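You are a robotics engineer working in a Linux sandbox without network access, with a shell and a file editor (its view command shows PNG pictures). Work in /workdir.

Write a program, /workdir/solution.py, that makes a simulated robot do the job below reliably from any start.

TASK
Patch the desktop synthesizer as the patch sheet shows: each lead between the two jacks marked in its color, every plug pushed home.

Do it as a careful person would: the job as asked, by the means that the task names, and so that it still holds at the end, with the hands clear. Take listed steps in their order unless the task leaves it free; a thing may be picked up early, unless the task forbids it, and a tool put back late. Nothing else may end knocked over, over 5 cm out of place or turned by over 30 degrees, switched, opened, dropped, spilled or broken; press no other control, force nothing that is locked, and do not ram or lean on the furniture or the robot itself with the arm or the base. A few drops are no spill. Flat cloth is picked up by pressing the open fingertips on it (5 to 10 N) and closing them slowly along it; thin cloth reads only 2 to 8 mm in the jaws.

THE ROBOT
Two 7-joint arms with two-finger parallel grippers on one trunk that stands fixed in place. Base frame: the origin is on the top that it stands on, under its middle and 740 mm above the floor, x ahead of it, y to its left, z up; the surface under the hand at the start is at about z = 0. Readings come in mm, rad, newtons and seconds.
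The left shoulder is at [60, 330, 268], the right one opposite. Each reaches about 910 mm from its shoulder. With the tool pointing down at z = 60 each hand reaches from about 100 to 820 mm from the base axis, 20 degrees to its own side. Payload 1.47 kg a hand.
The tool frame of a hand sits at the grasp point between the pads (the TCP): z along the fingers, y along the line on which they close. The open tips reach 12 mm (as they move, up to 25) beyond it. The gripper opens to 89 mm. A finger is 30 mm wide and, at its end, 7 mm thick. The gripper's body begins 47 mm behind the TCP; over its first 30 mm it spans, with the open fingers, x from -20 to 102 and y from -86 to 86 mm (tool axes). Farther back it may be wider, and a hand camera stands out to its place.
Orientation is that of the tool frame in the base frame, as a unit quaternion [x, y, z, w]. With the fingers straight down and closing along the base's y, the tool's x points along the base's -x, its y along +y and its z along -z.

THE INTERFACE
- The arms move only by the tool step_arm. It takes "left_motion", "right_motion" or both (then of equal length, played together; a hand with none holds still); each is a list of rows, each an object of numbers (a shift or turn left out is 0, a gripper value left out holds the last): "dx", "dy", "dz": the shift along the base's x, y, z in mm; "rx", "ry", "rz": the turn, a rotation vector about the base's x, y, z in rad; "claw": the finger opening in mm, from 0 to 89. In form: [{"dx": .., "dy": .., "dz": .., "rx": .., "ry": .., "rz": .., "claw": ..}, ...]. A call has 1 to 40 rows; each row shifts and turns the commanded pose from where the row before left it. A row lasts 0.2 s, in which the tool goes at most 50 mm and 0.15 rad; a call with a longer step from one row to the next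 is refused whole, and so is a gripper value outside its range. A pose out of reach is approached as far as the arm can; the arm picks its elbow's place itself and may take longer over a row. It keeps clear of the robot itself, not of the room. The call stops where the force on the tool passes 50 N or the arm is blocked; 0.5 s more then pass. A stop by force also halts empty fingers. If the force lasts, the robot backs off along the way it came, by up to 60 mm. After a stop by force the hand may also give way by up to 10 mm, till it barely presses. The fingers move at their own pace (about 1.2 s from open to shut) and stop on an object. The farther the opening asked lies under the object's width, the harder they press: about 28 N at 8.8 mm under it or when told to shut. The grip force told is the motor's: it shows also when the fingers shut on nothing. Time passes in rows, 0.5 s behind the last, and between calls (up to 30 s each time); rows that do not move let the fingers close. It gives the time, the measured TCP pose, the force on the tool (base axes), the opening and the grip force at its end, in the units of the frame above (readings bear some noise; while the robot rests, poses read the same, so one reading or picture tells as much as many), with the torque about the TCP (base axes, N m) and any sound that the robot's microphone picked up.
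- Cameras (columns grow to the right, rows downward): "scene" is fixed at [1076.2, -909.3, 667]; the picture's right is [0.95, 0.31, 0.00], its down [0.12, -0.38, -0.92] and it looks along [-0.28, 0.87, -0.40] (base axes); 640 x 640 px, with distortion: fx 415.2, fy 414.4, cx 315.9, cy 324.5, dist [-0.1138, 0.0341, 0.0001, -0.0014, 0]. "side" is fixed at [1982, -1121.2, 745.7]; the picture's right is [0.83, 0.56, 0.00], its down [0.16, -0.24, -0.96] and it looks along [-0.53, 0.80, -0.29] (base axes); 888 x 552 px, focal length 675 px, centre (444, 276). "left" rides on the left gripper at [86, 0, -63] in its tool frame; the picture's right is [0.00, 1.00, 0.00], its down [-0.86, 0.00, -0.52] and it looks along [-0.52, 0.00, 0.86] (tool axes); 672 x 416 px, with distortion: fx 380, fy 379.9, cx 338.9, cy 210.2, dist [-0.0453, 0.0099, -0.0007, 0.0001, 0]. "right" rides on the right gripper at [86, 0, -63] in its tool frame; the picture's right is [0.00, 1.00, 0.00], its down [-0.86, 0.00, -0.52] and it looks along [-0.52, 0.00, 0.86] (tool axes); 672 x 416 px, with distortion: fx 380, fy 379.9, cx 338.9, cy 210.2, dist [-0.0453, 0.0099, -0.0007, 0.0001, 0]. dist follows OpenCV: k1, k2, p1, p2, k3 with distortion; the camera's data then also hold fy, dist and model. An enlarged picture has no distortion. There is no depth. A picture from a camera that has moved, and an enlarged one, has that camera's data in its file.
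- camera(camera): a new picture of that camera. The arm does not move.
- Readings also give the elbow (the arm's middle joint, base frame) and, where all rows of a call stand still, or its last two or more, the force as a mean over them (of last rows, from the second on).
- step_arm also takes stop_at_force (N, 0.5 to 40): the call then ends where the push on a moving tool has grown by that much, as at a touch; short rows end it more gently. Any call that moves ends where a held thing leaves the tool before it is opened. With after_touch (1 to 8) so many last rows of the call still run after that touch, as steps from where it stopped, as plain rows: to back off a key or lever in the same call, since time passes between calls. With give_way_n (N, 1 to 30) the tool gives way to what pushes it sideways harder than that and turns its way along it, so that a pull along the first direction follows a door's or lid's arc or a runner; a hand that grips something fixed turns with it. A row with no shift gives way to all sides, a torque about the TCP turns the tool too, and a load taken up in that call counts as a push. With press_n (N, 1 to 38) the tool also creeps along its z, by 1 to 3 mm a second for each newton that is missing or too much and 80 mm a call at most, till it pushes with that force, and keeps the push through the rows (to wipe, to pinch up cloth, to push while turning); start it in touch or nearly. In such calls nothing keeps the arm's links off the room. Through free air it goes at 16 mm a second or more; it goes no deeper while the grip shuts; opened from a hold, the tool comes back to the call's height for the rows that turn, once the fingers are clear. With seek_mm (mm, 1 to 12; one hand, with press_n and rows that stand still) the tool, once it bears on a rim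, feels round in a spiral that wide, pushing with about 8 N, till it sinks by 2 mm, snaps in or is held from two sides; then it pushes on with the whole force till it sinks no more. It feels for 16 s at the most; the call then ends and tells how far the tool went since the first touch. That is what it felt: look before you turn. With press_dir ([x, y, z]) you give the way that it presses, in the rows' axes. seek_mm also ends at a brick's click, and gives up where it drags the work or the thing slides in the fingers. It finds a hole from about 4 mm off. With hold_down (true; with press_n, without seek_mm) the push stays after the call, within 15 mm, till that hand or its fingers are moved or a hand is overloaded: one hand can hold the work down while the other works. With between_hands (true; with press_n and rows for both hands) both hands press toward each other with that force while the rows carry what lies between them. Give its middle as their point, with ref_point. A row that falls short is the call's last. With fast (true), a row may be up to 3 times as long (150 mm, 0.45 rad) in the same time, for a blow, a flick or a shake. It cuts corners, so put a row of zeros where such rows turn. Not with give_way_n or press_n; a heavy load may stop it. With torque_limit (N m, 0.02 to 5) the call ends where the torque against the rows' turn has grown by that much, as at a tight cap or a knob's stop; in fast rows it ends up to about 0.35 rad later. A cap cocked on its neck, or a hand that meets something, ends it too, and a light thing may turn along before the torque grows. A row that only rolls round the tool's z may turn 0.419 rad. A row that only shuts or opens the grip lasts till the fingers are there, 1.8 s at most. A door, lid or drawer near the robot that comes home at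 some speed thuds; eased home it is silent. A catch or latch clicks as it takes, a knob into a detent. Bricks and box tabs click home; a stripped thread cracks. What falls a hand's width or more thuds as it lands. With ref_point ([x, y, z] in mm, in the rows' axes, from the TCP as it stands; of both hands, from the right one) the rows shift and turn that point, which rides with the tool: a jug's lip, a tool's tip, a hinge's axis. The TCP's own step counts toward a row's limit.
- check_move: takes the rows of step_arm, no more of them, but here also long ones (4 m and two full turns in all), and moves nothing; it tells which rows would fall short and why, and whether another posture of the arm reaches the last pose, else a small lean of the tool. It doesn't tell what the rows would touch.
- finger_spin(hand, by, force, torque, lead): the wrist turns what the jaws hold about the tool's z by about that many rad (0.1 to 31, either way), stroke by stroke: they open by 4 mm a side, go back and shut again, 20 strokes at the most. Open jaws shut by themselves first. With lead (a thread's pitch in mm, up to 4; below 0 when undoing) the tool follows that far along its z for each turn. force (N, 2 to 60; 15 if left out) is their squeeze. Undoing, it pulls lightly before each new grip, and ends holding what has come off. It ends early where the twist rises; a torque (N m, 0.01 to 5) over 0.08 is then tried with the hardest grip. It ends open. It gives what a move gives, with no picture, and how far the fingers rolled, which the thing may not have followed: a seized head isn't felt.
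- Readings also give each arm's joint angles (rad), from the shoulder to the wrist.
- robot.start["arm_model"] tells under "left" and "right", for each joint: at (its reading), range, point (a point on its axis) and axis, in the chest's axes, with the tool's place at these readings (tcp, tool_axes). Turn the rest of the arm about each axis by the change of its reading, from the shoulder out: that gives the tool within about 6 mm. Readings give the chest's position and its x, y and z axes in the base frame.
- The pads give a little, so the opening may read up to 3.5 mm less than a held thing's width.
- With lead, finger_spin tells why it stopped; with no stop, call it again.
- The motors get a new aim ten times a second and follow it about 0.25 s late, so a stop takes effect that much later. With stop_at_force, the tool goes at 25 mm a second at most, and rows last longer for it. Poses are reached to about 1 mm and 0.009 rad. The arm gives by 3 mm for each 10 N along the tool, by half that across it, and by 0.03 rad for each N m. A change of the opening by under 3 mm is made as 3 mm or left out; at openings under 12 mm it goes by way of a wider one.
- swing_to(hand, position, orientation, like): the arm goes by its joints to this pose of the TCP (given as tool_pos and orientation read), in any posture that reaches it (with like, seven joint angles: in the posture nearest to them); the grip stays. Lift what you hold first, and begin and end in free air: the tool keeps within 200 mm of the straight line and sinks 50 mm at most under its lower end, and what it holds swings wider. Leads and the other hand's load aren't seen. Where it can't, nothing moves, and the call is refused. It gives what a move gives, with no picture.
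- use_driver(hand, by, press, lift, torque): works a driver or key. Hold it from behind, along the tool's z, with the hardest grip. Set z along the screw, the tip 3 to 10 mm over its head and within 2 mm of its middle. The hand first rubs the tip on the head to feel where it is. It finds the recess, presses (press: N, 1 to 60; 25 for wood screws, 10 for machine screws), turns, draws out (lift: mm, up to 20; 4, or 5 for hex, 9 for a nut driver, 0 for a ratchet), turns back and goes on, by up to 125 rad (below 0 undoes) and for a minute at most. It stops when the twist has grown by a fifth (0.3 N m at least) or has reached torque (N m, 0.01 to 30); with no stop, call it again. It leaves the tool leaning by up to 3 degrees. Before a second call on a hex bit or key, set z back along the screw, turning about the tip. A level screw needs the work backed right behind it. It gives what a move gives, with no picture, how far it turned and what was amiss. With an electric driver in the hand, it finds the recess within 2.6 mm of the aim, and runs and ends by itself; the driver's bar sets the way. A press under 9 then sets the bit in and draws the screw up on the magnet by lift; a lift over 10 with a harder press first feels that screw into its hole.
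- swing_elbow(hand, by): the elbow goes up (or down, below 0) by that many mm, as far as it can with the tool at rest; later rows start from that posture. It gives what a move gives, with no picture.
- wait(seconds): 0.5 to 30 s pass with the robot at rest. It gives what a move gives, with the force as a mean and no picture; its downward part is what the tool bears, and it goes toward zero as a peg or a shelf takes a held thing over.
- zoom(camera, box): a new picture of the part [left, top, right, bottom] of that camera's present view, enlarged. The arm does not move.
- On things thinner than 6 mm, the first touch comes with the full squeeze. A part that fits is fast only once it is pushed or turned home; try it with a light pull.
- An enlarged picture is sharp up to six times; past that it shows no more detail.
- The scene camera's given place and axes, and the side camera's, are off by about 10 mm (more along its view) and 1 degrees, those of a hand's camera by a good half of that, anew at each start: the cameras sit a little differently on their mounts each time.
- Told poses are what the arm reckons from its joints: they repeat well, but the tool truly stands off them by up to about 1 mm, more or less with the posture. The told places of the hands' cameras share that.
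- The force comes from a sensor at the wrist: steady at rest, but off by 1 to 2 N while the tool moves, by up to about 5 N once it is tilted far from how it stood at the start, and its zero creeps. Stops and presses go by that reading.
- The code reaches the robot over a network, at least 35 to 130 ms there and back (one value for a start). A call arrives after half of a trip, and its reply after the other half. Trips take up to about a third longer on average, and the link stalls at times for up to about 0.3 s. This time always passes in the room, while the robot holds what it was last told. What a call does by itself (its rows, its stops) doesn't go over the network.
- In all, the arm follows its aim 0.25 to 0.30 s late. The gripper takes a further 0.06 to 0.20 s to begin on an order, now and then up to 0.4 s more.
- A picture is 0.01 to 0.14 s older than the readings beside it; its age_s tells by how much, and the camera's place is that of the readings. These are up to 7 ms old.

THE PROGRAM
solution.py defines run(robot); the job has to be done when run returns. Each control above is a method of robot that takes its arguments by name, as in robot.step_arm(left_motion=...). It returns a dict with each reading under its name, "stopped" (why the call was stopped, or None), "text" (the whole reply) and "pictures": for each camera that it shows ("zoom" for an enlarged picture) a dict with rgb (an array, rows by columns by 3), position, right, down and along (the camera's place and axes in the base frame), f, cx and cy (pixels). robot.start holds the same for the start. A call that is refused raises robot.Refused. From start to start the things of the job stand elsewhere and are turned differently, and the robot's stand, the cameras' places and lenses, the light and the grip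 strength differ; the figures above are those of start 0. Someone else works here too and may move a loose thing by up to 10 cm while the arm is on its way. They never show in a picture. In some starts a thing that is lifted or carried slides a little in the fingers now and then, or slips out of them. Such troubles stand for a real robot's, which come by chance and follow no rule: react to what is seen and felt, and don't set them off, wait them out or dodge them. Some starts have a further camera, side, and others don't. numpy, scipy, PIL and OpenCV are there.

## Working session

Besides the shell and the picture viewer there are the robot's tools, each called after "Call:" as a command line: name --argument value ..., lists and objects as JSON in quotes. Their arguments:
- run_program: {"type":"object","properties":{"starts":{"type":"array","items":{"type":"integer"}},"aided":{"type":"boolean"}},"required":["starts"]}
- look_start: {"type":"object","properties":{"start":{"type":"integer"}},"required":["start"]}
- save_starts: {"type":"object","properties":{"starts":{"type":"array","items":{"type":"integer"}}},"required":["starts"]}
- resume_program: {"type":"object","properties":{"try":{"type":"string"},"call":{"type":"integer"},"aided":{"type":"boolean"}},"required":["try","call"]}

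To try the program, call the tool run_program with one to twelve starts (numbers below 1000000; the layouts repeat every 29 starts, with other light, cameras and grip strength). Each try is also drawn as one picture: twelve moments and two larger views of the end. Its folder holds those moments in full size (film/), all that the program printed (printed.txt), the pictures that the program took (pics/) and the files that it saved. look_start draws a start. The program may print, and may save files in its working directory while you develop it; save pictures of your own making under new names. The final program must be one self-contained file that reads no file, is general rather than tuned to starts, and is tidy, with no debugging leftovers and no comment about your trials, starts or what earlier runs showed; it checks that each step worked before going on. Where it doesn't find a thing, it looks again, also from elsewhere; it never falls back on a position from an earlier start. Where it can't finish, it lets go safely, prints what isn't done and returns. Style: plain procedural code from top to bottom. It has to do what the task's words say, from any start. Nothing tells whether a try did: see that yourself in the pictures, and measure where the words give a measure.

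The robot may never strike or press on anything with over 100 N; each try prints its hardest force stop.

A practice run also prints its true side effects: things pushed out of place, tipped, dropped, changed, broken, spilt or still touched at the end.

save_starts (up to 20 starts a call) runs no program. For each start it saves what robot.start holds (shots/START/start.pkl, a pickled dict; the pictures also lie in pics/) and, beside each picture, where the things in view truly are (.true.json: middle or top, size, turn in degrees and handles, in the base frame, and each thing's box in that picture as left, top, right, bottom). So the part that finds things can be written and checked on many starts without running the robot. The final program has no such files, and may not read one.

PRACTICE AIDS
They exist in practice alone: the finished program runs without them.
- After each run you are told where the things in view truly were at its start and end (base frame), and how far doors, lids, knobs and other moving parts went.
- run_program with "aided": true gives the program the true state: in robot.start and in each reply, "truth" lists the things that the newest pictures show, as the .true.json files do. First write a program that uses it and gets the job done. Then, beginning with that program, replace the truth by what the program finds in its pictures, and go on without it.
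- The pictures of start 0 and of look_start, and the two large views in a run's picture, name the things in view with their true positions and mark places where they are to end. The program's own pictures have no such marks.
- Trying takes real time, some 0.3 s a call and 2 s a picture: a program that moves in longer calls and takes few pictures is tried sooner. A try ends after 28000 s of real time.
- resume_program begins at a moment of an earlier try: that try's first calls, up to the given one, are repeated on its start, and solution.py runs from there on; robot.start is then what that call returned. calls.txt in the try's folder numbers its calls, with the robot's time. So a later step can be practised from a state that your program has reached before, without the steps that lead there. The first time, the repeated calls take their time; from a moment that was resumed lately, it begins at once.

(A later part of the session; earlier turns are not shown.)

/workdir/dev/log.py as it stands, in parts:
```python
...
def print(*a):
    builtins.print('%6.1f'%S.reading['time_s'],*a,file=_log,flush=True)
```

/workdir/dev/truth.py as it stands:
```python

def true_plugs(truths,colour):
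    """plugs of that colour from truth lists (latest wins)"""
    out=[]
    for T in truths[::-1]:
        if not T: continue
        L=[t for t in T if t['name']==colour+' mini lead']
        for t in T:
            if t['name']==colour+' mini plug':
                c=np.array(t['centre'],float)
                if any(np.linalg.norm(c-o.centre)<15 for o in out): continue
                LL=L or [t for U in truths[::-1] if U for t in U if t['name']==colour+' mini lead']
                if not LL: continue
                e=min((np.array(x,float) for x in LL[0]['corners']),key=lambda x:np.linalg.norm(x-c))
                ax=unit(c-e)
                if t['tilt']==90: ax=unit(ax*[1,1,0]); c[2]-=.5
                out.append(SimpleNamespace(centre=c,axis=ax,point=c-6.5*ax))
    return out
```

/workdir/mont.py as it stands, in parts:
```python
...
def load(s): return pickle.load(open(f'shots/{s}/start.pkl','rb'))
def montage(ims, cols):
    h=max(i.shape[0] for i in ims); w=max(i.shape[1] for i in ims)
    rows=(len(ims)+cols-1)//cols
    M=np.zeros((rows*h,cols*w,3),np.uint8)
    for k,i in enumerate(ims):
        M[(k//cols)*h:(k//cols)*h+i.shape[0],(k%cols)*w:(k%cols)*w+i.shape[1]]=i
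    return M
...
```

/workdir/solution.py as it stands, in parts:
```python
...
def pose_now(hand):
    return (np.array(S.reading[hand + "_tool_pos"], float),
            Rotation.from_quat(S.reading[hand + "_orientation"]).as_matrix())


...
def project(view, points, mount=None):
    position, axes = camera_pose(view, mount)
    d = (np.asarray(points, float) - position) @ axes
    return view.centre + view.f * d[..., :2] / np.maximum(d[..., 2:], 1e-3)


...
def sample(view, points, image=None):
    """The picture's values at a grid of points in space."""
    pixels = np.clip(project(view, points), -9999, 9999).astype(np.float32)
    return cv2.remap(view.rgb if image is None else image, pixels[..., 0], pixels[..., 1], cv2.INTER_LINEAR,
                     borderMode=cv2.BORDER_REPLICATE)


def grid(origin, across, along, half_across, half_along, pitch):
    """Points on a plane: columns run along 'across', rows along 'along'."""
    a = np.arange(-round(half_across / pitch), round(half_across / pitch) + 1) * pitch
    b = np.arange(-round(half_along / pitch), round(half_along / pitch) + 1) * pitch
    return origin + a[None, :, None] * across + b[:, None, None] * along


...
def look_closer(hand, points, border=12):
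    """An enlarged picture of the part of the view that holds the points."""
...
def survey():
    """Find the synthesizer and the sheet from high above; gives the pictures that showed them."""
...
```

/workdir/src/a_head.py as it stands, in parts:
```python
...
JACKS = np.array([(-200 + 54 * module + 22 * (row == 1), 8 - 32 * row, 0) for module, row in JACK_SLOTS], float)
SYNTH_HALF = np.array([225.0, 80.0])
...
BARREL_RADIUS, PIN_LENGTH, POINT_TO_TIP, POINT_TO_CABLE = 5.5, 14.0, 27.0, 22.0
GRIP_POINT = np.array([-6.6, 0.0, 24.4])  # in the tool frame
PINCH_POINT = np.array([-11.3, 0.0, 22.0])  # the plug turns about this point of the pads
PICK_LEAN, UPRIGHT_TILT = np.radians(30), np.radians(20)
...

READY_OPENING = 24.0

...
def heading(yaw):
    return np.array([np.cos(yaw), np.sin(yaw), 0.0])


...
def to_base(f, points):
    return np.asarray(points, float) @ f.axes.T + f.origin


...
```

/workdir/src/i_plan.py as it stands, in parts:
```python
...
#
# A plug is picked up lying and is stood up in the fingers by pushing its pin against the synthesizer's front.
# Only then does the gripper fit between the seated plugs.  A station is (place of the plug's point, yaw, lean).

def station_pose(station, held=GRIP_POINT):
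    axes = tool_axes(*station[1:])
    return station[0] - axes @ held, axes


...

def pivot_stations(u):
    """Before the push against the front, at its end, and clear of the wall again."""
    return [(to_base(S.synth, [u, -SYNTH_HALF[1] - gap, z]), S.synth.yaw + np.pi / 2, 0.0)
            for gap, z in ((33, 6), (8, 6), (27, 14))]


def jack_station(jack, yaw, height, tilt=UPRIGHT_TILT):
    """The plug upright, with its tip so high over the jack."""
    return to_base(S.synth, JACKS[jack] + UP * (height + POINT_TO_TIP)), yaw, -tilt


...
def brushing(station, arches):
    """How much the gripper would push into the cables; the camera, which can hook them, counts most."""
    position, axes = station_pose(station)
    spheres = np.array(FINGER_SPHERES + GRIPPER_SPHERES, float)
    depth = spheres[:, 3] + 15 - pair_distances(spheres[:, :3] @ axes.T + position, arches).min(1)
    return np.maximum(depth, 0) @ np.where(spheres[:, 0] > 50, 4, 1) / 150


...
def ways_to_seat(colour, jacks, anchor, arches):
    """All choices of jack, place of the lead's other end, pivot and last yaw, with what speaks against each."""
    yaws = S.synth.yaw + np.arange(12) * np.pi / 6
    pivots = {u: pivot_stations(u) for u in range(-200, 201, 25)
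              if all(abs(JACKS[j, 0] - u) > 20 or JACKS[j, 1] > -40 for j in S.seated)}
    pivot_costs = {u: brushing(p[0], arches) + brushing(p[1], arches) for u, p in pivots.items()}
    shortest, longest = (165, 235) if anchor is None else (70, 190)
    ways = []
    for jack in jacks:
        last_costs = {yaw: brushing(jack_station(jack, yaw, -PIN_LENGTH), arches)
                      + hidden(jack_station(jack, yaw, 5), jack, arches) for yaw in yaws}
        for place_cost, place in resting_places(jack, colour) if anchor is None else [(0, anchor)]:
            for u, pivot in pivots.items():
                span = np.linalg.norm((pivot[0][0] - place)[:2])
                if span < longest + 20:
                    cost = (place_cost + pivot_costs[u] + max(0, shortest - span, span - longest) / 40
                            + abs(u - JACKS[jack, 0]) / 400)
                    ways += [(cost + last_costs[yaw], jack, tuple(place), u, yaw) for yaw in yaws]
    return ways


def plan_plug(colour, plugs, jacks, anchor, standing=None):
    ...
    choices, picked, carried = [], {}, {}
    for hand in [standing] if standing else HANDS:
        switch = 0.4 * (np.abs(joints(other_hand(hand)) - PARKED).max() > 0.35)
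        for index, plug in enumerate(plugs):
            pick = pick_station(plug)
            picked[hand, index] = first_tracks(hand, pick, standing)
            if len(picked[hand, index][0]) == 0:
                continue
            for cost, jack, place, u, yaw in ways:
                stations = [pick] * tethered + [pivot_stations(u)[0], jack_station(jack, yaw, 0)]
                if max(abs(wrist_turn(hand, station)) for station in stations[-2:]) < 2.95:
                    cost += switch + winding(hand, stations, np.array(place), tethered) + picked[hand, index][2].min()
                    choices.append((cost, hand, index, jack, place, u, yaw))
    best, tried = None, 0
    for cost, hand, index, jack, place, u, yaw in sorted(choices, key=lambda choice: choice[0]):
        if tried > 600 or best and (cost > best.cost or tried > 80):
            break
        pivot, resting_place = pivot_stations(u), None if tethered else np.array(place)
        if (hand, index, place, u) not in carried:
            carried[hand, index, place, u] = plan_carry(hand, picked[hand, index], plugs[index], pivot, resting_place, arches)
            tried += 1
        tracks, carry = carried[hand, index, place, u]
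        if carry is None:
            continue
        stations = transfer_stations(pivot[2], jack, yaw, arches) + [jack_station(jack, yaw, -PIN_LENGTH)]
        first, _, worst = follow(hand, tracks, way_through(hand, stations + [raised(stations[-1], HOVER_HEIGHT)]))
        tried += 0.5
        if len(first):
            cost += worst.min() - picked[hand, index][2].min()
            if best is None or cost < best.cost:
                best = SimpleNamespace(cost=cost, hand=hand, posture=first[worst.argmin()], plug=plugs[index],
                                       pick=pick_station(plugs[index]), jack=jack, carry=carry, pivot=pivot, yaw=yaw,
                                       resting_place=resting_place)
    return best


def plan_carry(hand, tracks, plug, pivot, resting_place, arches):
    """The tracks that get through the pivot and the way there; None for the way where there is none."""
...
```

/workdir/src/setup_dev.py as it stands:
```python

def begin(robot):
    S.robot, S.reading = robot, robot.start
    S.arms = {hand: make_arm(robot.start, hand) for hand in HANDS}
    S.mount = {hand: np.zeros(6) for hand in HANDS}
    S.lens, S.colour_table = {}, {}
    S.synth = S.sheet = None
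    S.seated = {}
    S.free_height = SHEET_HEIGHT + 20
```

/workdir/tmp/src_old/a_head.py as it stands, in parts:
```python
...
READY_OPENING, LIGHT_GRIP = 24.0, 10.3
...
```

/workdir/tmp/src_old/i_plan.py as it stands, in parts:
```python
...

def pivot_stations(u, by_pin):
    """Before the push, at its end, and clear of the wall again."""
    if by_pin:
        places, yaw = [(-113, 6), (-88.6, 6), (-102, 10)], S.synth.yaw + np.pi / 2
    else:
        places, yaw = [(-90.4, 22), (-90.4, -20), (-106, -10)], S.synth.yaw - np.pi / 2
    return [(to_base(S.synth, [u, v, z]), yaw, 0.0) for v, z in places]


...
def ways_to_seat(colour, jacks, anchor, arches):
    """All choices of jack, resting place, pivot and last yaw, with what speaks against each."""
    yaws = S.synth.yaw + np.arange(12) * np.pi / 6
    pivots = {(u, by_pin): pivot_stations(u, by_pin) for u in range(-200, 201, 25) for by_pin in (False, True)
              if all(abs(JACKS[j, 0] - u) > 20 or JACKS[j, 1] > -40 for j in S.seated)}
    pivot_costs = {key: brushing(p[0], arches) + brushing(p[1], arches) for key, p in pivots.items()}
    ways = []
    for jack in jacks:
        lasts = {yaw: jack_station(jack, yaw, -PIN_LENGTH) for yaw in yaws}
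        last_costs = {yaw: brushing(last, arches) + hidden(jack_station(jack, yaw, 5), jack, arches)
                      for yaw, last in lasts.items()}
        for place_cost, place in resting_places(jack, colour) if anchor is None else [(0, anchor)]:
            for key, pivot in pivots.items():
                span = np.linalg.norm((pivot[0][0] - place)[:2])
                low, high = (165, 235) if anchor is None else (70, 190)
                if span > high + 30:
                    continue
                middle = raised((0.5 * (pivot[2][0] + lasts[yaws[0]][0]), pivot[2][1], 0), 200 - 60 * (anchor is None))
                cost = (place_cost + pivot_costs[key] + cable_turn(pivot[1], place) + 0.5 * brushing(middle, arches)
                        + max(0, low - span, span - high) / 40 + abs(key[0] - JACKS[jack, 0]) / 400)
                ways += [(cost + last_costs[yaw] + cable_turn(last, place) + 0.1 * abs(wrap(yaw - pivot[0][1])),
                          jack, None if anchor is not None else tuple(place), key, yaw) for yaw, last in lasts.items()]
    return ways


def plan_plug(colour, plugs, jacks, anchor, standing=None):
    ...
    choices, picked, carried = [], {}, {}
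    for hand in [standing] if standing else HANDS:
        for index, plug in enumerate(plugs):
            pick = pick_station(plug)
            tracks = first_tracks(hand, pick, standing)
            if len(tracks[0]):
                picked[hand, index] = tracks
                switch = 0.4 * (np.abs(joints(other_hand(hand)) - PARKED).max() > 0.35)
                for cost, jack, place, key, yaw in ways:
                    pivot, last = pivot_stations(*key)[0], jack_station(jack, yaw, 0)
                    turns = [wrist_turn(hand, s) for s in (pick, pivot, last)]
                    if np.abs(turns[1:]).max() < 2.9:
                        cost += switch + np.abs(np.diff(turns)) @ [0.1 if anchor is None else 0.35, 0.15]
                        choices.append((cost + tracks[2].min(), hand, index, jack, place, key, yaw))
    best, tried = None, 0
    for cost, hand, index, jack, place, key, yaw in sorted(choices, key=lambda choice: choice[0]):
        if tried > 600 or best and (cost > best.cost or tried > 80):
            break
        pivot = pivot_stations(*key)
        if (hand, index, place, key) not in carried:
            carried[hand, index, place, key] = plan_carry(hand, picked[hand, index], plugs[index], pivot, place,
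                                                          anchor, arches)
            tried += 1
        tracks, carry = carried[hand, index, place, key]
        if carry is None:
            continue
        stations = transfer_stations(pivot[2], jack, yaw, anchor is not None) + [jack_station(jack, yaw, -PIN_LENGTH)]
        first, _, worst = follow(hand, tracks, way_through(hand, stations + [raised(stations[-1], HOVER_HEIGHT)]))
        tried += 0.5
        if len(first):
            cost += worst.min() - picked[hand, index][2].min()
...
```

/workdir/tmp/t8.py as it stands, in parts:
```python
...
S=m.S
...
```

View /workdir/tmp/m.png

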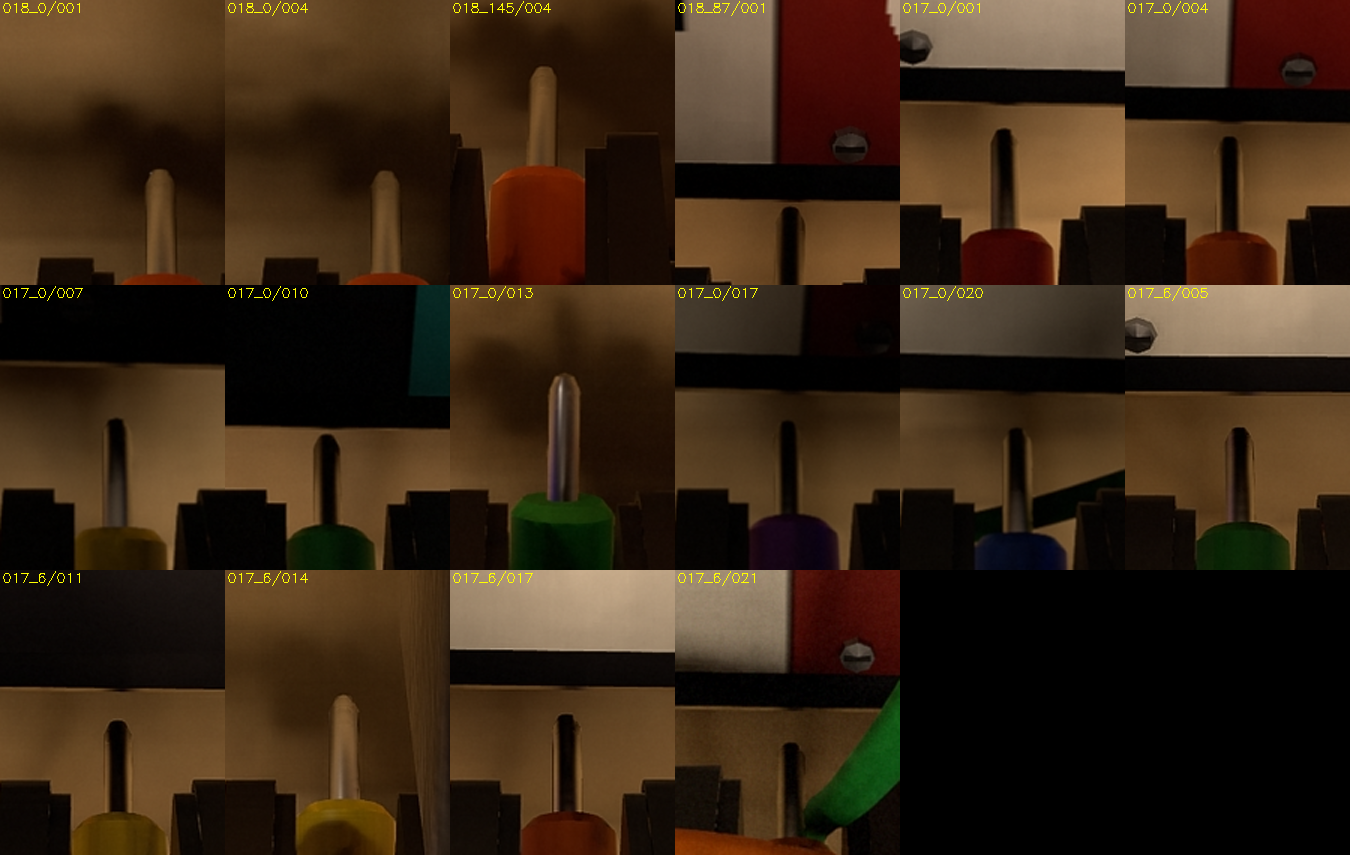

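```bash
cd /workdir; cat > tmp/ed.py <<'E'
def sub(f,a,b,n=1):
    s=open('/workdir/src/'+f).read(); assert a in s,(f,a); open('/workdir/src/'+f,'w').write(s.replace(a,b,n))
def cut(f,a,b,new):
    s=open('/workdir/src/'+f).read(); i=s.index(a); j=s.index(b,i) if b else len(s); open('/workdir/src/'+f,'w').write(s[:i]+new+s[j:])
E
python3 - <<'E'
exec(open('/workdir/tmp/ed.py').read())
sub('a_head.py','READY_OPENING = 24.0','READY_OPENING, LIGHT_GRIP = 24.0, 10.25')
sub('a_head.py','[-11.3, 0.0, 22.0]','[-10.0, 0.0, 22.0]')
cut('i_plan.py','# A plug is picked up lying','def station_pose','''# A plug is picked up lying and is stood up in the fingers by pushing it against the synthesizer's front: its pin
# against the wall, or, in a light grip, its back against the top edge.  Only then does the gripper fit between
# the seated plugs.  A station is (place of the plug's point, yaw, lean) of the tool.

''')
cut('i_plan.py','def pivot_stations','def jack_station','''def pivot_stations(u, by_pin):
    """Before the push against the front, at its end, and clear of the wall again."""
    places = ((33, 6), (8, 6), (27, 14)) if by_pin else ((10.4, 18), (10.4, -18), (26, -10))
    yaw = S.synth.yaw + (np.pi / 2 if by_pin else -np.pi / 2)
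    return [(to_base(S.synth, [u, -SYNTH_HALF[1] - gap, z]), yaw, 0.0) for gap, z in places]


''')
sub('i_plan.py','''    pivots = {u: pivot_stations(u) for u in range(-200, 201, 25)
''','''    pivots = {(u, by_pin): pivot_stations(u, by_pin) for u in range(-200, 201, 25) for by_pin in (False, True)
''')
sub('i_plan.py','''    pivot_costs = {u: brushing(p[0], arches) + brushing(p[1], arches) for u, p in pivots.items()}
''','''    pivot_costs = {key: brushing(p[0], arches) + brushing(p[1], arches) + 0.8 * (anchor is None and not key[1])
                   for key, p in pivots.items()}
''')
sub('i_plan.py','for u, pivot in pivots.items():','for key, pivot in pivots.items():')
sub('i_plan.py','pivot_costs[u]','pivot_costs[key]')
sub('i_plan.py','abs(u - JACKS[jack, 0]) / 400','abs(key[0] - JACKS[jack, 0]) / 400')
sub('i_plan.py','tuple(place), u, yaw)','tuple(place), key, yaw)')
sub('i_plan.py','place, u, yaw','place, key, yaw',9)
sub('i_plan.py','pivot_stations(u)','pivot_stations(*key)',9)
sub('i_plan.py','place, u)','place, key)',9)
sub('i_plan.py','place, u]','place, key]',9)
sub('i_plan.py','''            carried[hand, index, place, key] = plan_carry(hand, picked[hand, index], plugs[index], pivot, resting_place, arches)
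''','''            carried[hand, index, place, key] = plan_carry(hand, picked[hand, index], plugs[index], pivot,
                                                          resting_place, arches)
''')
sub('i_plan.py','resting_place=resting_place)','by_pin=key[1], resting_place=resting_place)')
E
cat >> src/h_plug.py <<'E'


# ---------------------------------------------------------------- the plug in the fingers

def held_axis(tilt):
    return np.array([np.sin(tilt), 0.0, np.cos(tilt)])


def outline_points(tip, tilt):
    """The foremost points of the pin and of the barrel, as the hand's camera sees them (tool frame)."""
    axis, near = held_axis(tilt), held_axis(tilt + np.pi / 2)
    return np.array([tip + 0.8 * near, tip - PIN_LENGTH * axis + 4.9 * near])


def strip_points(view, tip, tilt):
    """A grid along the held plug, 0.1 mm a cell: rows from 10 mm before the tip backward, columns sideways."""
    points = grid(tip - 7 * held_axis(tilt), heading(np.pi / 2), -held_axis(tilt), 6, 17, 0.1)
    return points @ view.tool[1].T + view.tool[0]


def nearest_row(view, points, point):
    pixel = project(view, view.tool[0] + view.tool[1] @ point)
    return int(np.linalg.norm(project(view, points[:, 60]) - pixel, axis=1).argmin())


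def rim_row(strip, expected, reach):
    """The row where the barrel begins, and how plain that edge is."""
    rows, columns = np.arange(expected - reach, min(expected + reach, len(strip) - 22)), np.arange(25, 96)
    edge = rows[:, None] + (0.67 * (50 - np.sqrt(2500 - (columns - 60) ** 2))).astype(int)
    roots = np.sqrt(cv2.GaussianBlur(strip, (0, 0), 2.0) + 4)
    contrast = np.percentile(np.linalg.norm(roots[edge + 3, columns] - roots[edge - 3, columns], axis=2), 40, axis=1)
    return rows[contrast.argmax()], contrast.max()


def tip_cell(strip, rim):
    """Row and column where the pin ends: it is where the strip's middle stops differing from its sides."""
    roots = np.sqrt(cv2.GaussianBlur(strip, (0, 0), 1.2) + 4)
    part, best = slice(rim - 85, rim - 10), None
    for column in range(45, 76):
        sides = roots[:, column - 28:column - 21].mean(1), roots[:, column + 22:column + 29].mean(1)
        rest = np.linalg.norm(roots[:, column - 17:column + 18] - (sides[0] + sides[1])[:, None] / 2, axis=2)
        score = rest[part].mean() - 0.5 * np.linalg.norm(sides[0] - sides[1], axis=1)[part].mean()
        if best is None or score > best[0]:
            best = score, column, rest
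    _, column, rest = best
    middle = rest[:rim - 40, 11:24].mean(1)[::-1]
    level = max(0.45 * np.percentile(middle[:60], 70), 0.22)
    row = rim - 41 - np.cumsum(np.minimum(middle, 2 * level) - level).argmax()
    weights = rest[row + 3:row + 15].mean(0) ** 2
    return row, column + weights @ np.arange(-17, 18) / weights.sum()


def held_picture(hand, tip, around=()):
    position, axes = pose_now(hand)
    corners = tip + np.array([[x, y, z] for x in (-12, 12) for y in (-14, 14) for z in (-22, 10)])
    return look_closer(hand, np.array([*(corners @ axes.T + position), *around]))


def measure_held(hand):
    """The tip of the plug in the tool frame and its tilt from the tool's z; None where they don't show."""
    tip, tilt = PINCH_POINT + 31 * held_axis(0.4), 0.4
    view = held_picture(hand, tip)
    note_view("held", view)
    points = strip_points(view, tip, tilt)
    strip = sample(view, points).astype(np.float32)
    rim, contrast = rim_row(strip, nearest_row(view, points, outline_points(tip, tilt)[1]), 75)
    if contrast < 0.5:
        return None
    row, column = tip_cell(strip, rim)
    seen = project(view, np.array([points[row, int(round(column))], points[rim, 60]]))

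    def misfit(x):
        pixels = project(view, outline_points(x[:3], x[3]) @ view.tool[1].T + view.tool[0]) - seen
        return np.r_[pixels[0], pixels[1, 1], np.cross(x[:3] - PINCH_POINT, held_axis(x[3]))[1]]

    fit = least_squares(misfit, np.r_[tip, tilt])
    note("held", fit.x[:3], "tilt", np.degrees(fit.x[3]), "contrast", contrast)
    return fit.x[:3], fit.x[3]
E
cat > dev/nul.py <<'E'
def note(*a): pass
def note_view(*a,**k): pass
E
./b.sh src/setup_dev.py dev/truth.py dev/nul.py; cat > tmp/p5.py <<'E'
import sys,pickle,glob; sys.path.insert(0,'/workdir')
import solution as m
from solution import *
from mont import montage
np.set_printoptions(precision=1,suppress=True,linewidth=170)
ims=[]
for f in sys.argv[1:]:
    d=pickle.load(open(f,'rb')); v=d['views'][0]; S.mount=d['mount']
    if '018_start0' in f: S.mount=pickle.load(open('runs/016_start0/views/survey.pkl','rb'))['mount']
    m.held_picture=lambda *a: v
    r=m.measure_held(v.hand)
    p,R=v.tool; T=[t for t in (v.truth or []) if t['name']==d['colour']+' mini plug']
    t=min(T,key=lambda t:np.linalg.norm(t['centre']-p)) if T else None
    tr=''
    if t: a=np.radians(t['tilt']); tr=(R.T@(t['centre']-p)+20.5*held_axis(a),t['tilt'])
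    if '-q' not in __import__('os').environ.get('O',''): print(f[5:30],r and (r[0],round(np.degrees(r[1]))),tr)
    tip=PINCH_POINT+31*held_axis(.4); c=project(v,p+R@(tip-7*held_axis(.4))); k=200/(22*v.f/140); M=np.array([[k,0,70-k*c[0]],[0,k,110-k*c[1]]])
    im=cv2.warpAffine(v.rgb[...,::-1].copy(),M,(140,220),flags=cv2.INTER_CUBIC); im=(255*(im/255)**.7).astype(np.uint8)
    if r:
        for q in project(v,outline_points(*r)@R.T+p)*k+M[:,2]: cv2.drawMarker(im,tuple(int(x) for x in q),(255,255,0),0,10)
    cv2.putText(im,f.split('start')[1].replace('/views/',' ')[:-9]+' %d'%(np.degrees(r[1]) if r else -99),(2,215),0,.4,(0,255,255),1); ims.append(im)
cv2.imwrite('tmp/m.png',montage(ims,10))
E
python3 tmp/p5.py runs/018_start0/views/*held.pkl runs/017_start*/views/*held.pkl; (python3 tmp/t8.py 0 7 > tmp/a.txt &  python3 tmp/t8.py 6 4 > tmp/b.txt; wait) ; sed -i "s/pivot//" tmp/a.txt; cat tmp/a.txt tmp/b.txt | sed 's/np.float64//g; s/array//g; s/rest False//'
```

```text
018_start0/views/001_held (array([ 6.3, -1.8, 49.5]), 31) (array([ 5.1, -1. , 48.7]), 29)
018_start0/views/004_held (array([ 5.4, -1.7, 49.9]), 29) (array([ 5.6, -0.9, 47.9]), 27)
017_start0/views/001_held (array([ 4.8, -1.3, 49.4]), 28) (array([ 4.5,  1. , 50.1]), 32)
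017_start0/views/004_held (array([ 3. , -1.6, 49.6]), 25) (array([ 2.9,  0.3, 50.9]), 29)
017_start0/views/007_held (array([ 6.4, -0.2, 45.2]), 35) (array([ 6.7, -0.2, 47.6]), 39)
017_start0/views/010_held (array([ 0.8, -1.5, 49.7]), 21) (array([-0.6,  0.3, 51.5]), 25)
017_start0/views/013_held (array([39. , -2.9, 13.5]), 100) (array([17.4, -1.1, 38.8]), 58)
017_start0/views/017_held (array([ 2.9,  0.2, 49. ]), 26) (array([ 3.1, -0.7, 51.1]), 28)
017_start0/views/020_held (array([ 4.3,  0.1, 45.5]), 31) (array([ 4.4, -0.3, 47.7]), 35)
017_start6/views/005_held (array([ 3.8, -1.1, 48.4]), 28) (array([ 4.2, -0.5, 49.6]), 29)
017_start6/views/011_held (array([ 2.5, -0.7, 48.4]), 25) (array([ 2. ,  0.8, 51. ]), 27)
017_start6/views/014_held (array([ 7.9,  0.1, 47.7]), 35) (array([ 9.1,  0.1, 47.8]), 34)
017_start6/views/017_held (array([ 3.9, -0.7, 47.8]), 28) (array([ 3.9,  0.2, 50.3]), 31)
017_start6/views/021_held (array([ 0.6, -1.5, 45.5]), 24) (array([ 1.7, -0.5, 46. ]), 27)
start 0 feet [ 214.9  347.4 -445.   342.3]
  red    r B j1(-200,-56) 1.46  u=-200 yaw 90 H 330 rest [ -48. -208.]  3.0s
  red    r  j2(-146,8) 2.05  u=-125 yaw 90 H 110   0.3s
  orange r B j5(-92,8) 1.70  u=0 yaw 90 H 330 rest [-148. -200.]  2.7s
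  orange r  j4(-146,-56) 1.00  u=-125 yaw -120 H 110   0.2s
  yellow l F j8(-38,8) 1.99  u=-50 yaw 90 H 330 rest [ 114. -144.]  2.0s
  yellow l  j3(-124,-24) 2.50  u=-75 yaw 90 H 110   0.2s
  green  r B j10(16,8) 1.97  u=100 yaw 90 H 330 rest [ -40. -200.]  3.1s
  green  r  j7(-92,-56) 1.30  u=-75 yaw -120 H 110   0.2s
  pink   l F j14(92,-24) 1.80  u=125 yaw 90 H 330 rest [ -16. -210.]  2.3s
  pink   r  j9(-38,-56) 2.09  u=0 yaw -120 H 110   0.2s
  purple r F j13(70,8) 3.02  u=75 yaw 90 H 330 rest [ -37. -178.]  3.2s
  purple r  j12(16,-56) 1.33  u=50 yaw -120 H 110   0.7s
  blue   l F j17(124,-56) 1.96  u=125 yaw 90 H 330 rest [ -28. -208.]  1.7s
  blue   l  j11(38,-24) 2.96  u=50 yaw 90 H 110   0.2s
  white  l B j18(178,8) 2.13  u=175 yaw -90 H 330 rest [386. -48.]  1.7s
  white  l  j15(70,-56) 2.38  u=175 yaw -120 H 110   0.2s
start 7 feet [ 230.7  423.  -419.7  311. ]
  red    r B j2(-146,8) 1.90  u=-200 yaw 90 H 330 rest [ -38. -178.]  3.0s
  red    l  j1(-200,-56) 1.64  u=-150 yaw 150 H 110   0.8s
  orange r F j5(-92,8) 2.67  u=0 yaw 90 H 330 rest [-148. -200.]  2.9s
  orange r  j4(-146,-56) 1.45  u=-125 yaw -120 H 110   0.5s
  yellow l F j8(-38,8) 2.38  u=-50 yaw 90 H 330 rest [ 114. -144.]  3.6s
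  yellow l  j3(-124,-24) 2.52  u=-75 yaw 90 H 110   0.5s
  green  r B j10(16,8) 2.48  u=25 yaw 0 H 330 rest [-136. -144.]  2.0s
  green  r  j7(-92,-56) 0.97  u=-75 yaw -120 H 110   0.2s
  pink   l F j14(92,-24) 2.25  u=100 yaw 90 H 330 rest [ -60. -176.]  1.6s
  pink   r  j9(-38,-56) 1.86  u=0 yaw -120 H 110   0.2s
  purple r F j13(70,8) 1.70  u=125 yaw 90 H 330 rest [ -38. -178.]  1.2s
  purple r  j12(16,-56) 1.22  u=50 yaw -120 H 110   0.5s
  blue   l F j17(124,-56) 2.51  u=125 yaw 90 H 330 rest [ -28. -208.]  1.2s
  blue   l  j11(38,-24) 3.16  u=50 yaw 90 H 110   0.6s
  white  l B j18(178,8) 2.64  u=200 yaw -90 H 330 rest [386. -48.]  2.3s
  white  l  j15(70,-56) 2.10  u=175 yaw -120 H 110   0.2s
start 6 feet [-507.2 -184.1  152.8 -179.6]
     direct None move ('right', (1.97), (335.5), [([-294., -125.]), ([   0., -125.])]) 0.6
  white  r F j15(70,-56) 3.05  u=-150 yaw 90 H 330 rest [ -37. -242.]  1.8s
     direct None move ('left', (1.86), (105.0), [([ -37., -242.])]) 0.2
   white 1 NONE 1 0.3
  blue   r F j11(38,-24) 3.00  u=-150 yaw 60 H 400 rest [ -18. -232.]  0.4s
  blue   l  j17(124,-56) 3.20  u=-100 yaw 90 H 110   1.2s
  purple l F j13(70,8) 2.78  u=-200 yaw 90 H 330 rest [ -37. -178.]  3.4s
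  purple l  j12(16,-56) 0.65  u=25 yaw -120 H 110   0.1s
     direct None move ('right', (1.72), (335.5), [([-294., -125.]), ([   0., -125.])]) 0.8
  pink   l F j14(92,-24) 2.92  u=-150 yaw 90 H 330 rest [ -15. -210.]  1.5s
     direct None move ('left', (0.71), (105.0), [([ -15., -210.])]) 0.3
   pink 1 NONE 1 0.4
  green  r B j10(16,8) 3.06  u=-200 yaw 90 H 330 rest [ -40. -200.]  3.7s
  green  l  j7(-92,-56) 1.48  u=-100 yaw -90 H 110   0.4s
     direct None move ('right', (1.88), (335.5), [([-294., -125.]), ([   0., -125.])]) 0.7
  yellow l F j3(-124,-24) 1.68  u=-150 yaw 120 H 330 rest [ -16. -210.]  1.3s
  yellow l  j8(-38,8) 1.25  u=-125 yaw 90 H 110   0.2s
  orange r B j4(-146,-56) 2.56  u=-150 yaw 150 H 400 rest [ -38. -242.]  2.7s
  orange l  j5(-92,8) 3.38  u=-125 yaw 90 H 110   0.6s
  red    r B j1(-200,-56) 1.73  u=-200 yaw 90 H 330 rest [-352. -208.]  2.6s
  red    l  j2(-146,8) 3.20  u=-125 yaw 90 H 110   0.3s
start 4 feet [-192.  -204.2  462.1 -115.6]
     direct None move ('left', (2.1), (335.5), [([ 234., -125.]), ([ -60., -125.])]) 0.7
  red    r F j2(-146,8) 2.96  u=125 yaw 90 H 330 rest [ -39. -178.]  4.5s
  red    r  j1(-200,-56) 2.16  u=-50 yaw -30 H 110   0.8s
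     direct None move ('left', (1.77), (335.5), [([ 234., -125.]), ([ -60., -125.])]) 0.8
  orange r F j5(-92,8) 2.95  u=125 yaw 90 H 330 rest [ -36. -200.]  2.5s
  orange r  j4(-146,-56) 1.88  u=-50 yaw -30 H 110   0.9s
  yellow l B j8(-38,8) 2.77  u=100 yaw 90 H 400 rest [ -38. -207.]  1.9s
  yellow r  j3(-124,-24) 2.60  u=-50 yaw -60 H 110   0.2s
     direct None move ('left', (2.06), (335.5), [([ 234., -125.]), ([ -60., -125.])]) 0.6
  green  r F j10(16,8) 2.50  u=100 yaw 90 H 330 rest [ -40. -200.]  2.2s
  green  r  j7(-92,-56) 1.53  u=-25 yaw -60 H 110   0.7s
  pink   l B j14(92,-24) 2.13  u=125 yaw 60 H 330 rest [ -15. -210.]  1.8s
  pink   r  j9(-38,-56) 1.93  u=0 yaw -90 H 110   0.4s
     direct None move ('left', (2.2), (335.5), [([ 234., -125.]), ([ -60., -125.])]) 0.6
  purple r F j13(70,8) 2.41  u=125 yaw 90 H 330 rest [ -37. -178.]  2.2s
  purple r  j12(16,-56) 1.17  u=75 yaw -120 H 110   0.3s
  blue   l B j17(124,-56) 2.09  u=125 yaw 60 H 330 rest [ -28. -208.]  1.5s
     direct 3.77 move None 0.6
  blue   r  j11(38,-24) 3.77  u=50 yaw 90 H 110   0.6s
  white  l F j18(178,8) 2.23  u=200 yaw 90 H 480 rest [  26. -144.]  0.9s
  white  r  j15(70,-56) 2.23  u=50 yaw -120 H 110   0.8s
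```

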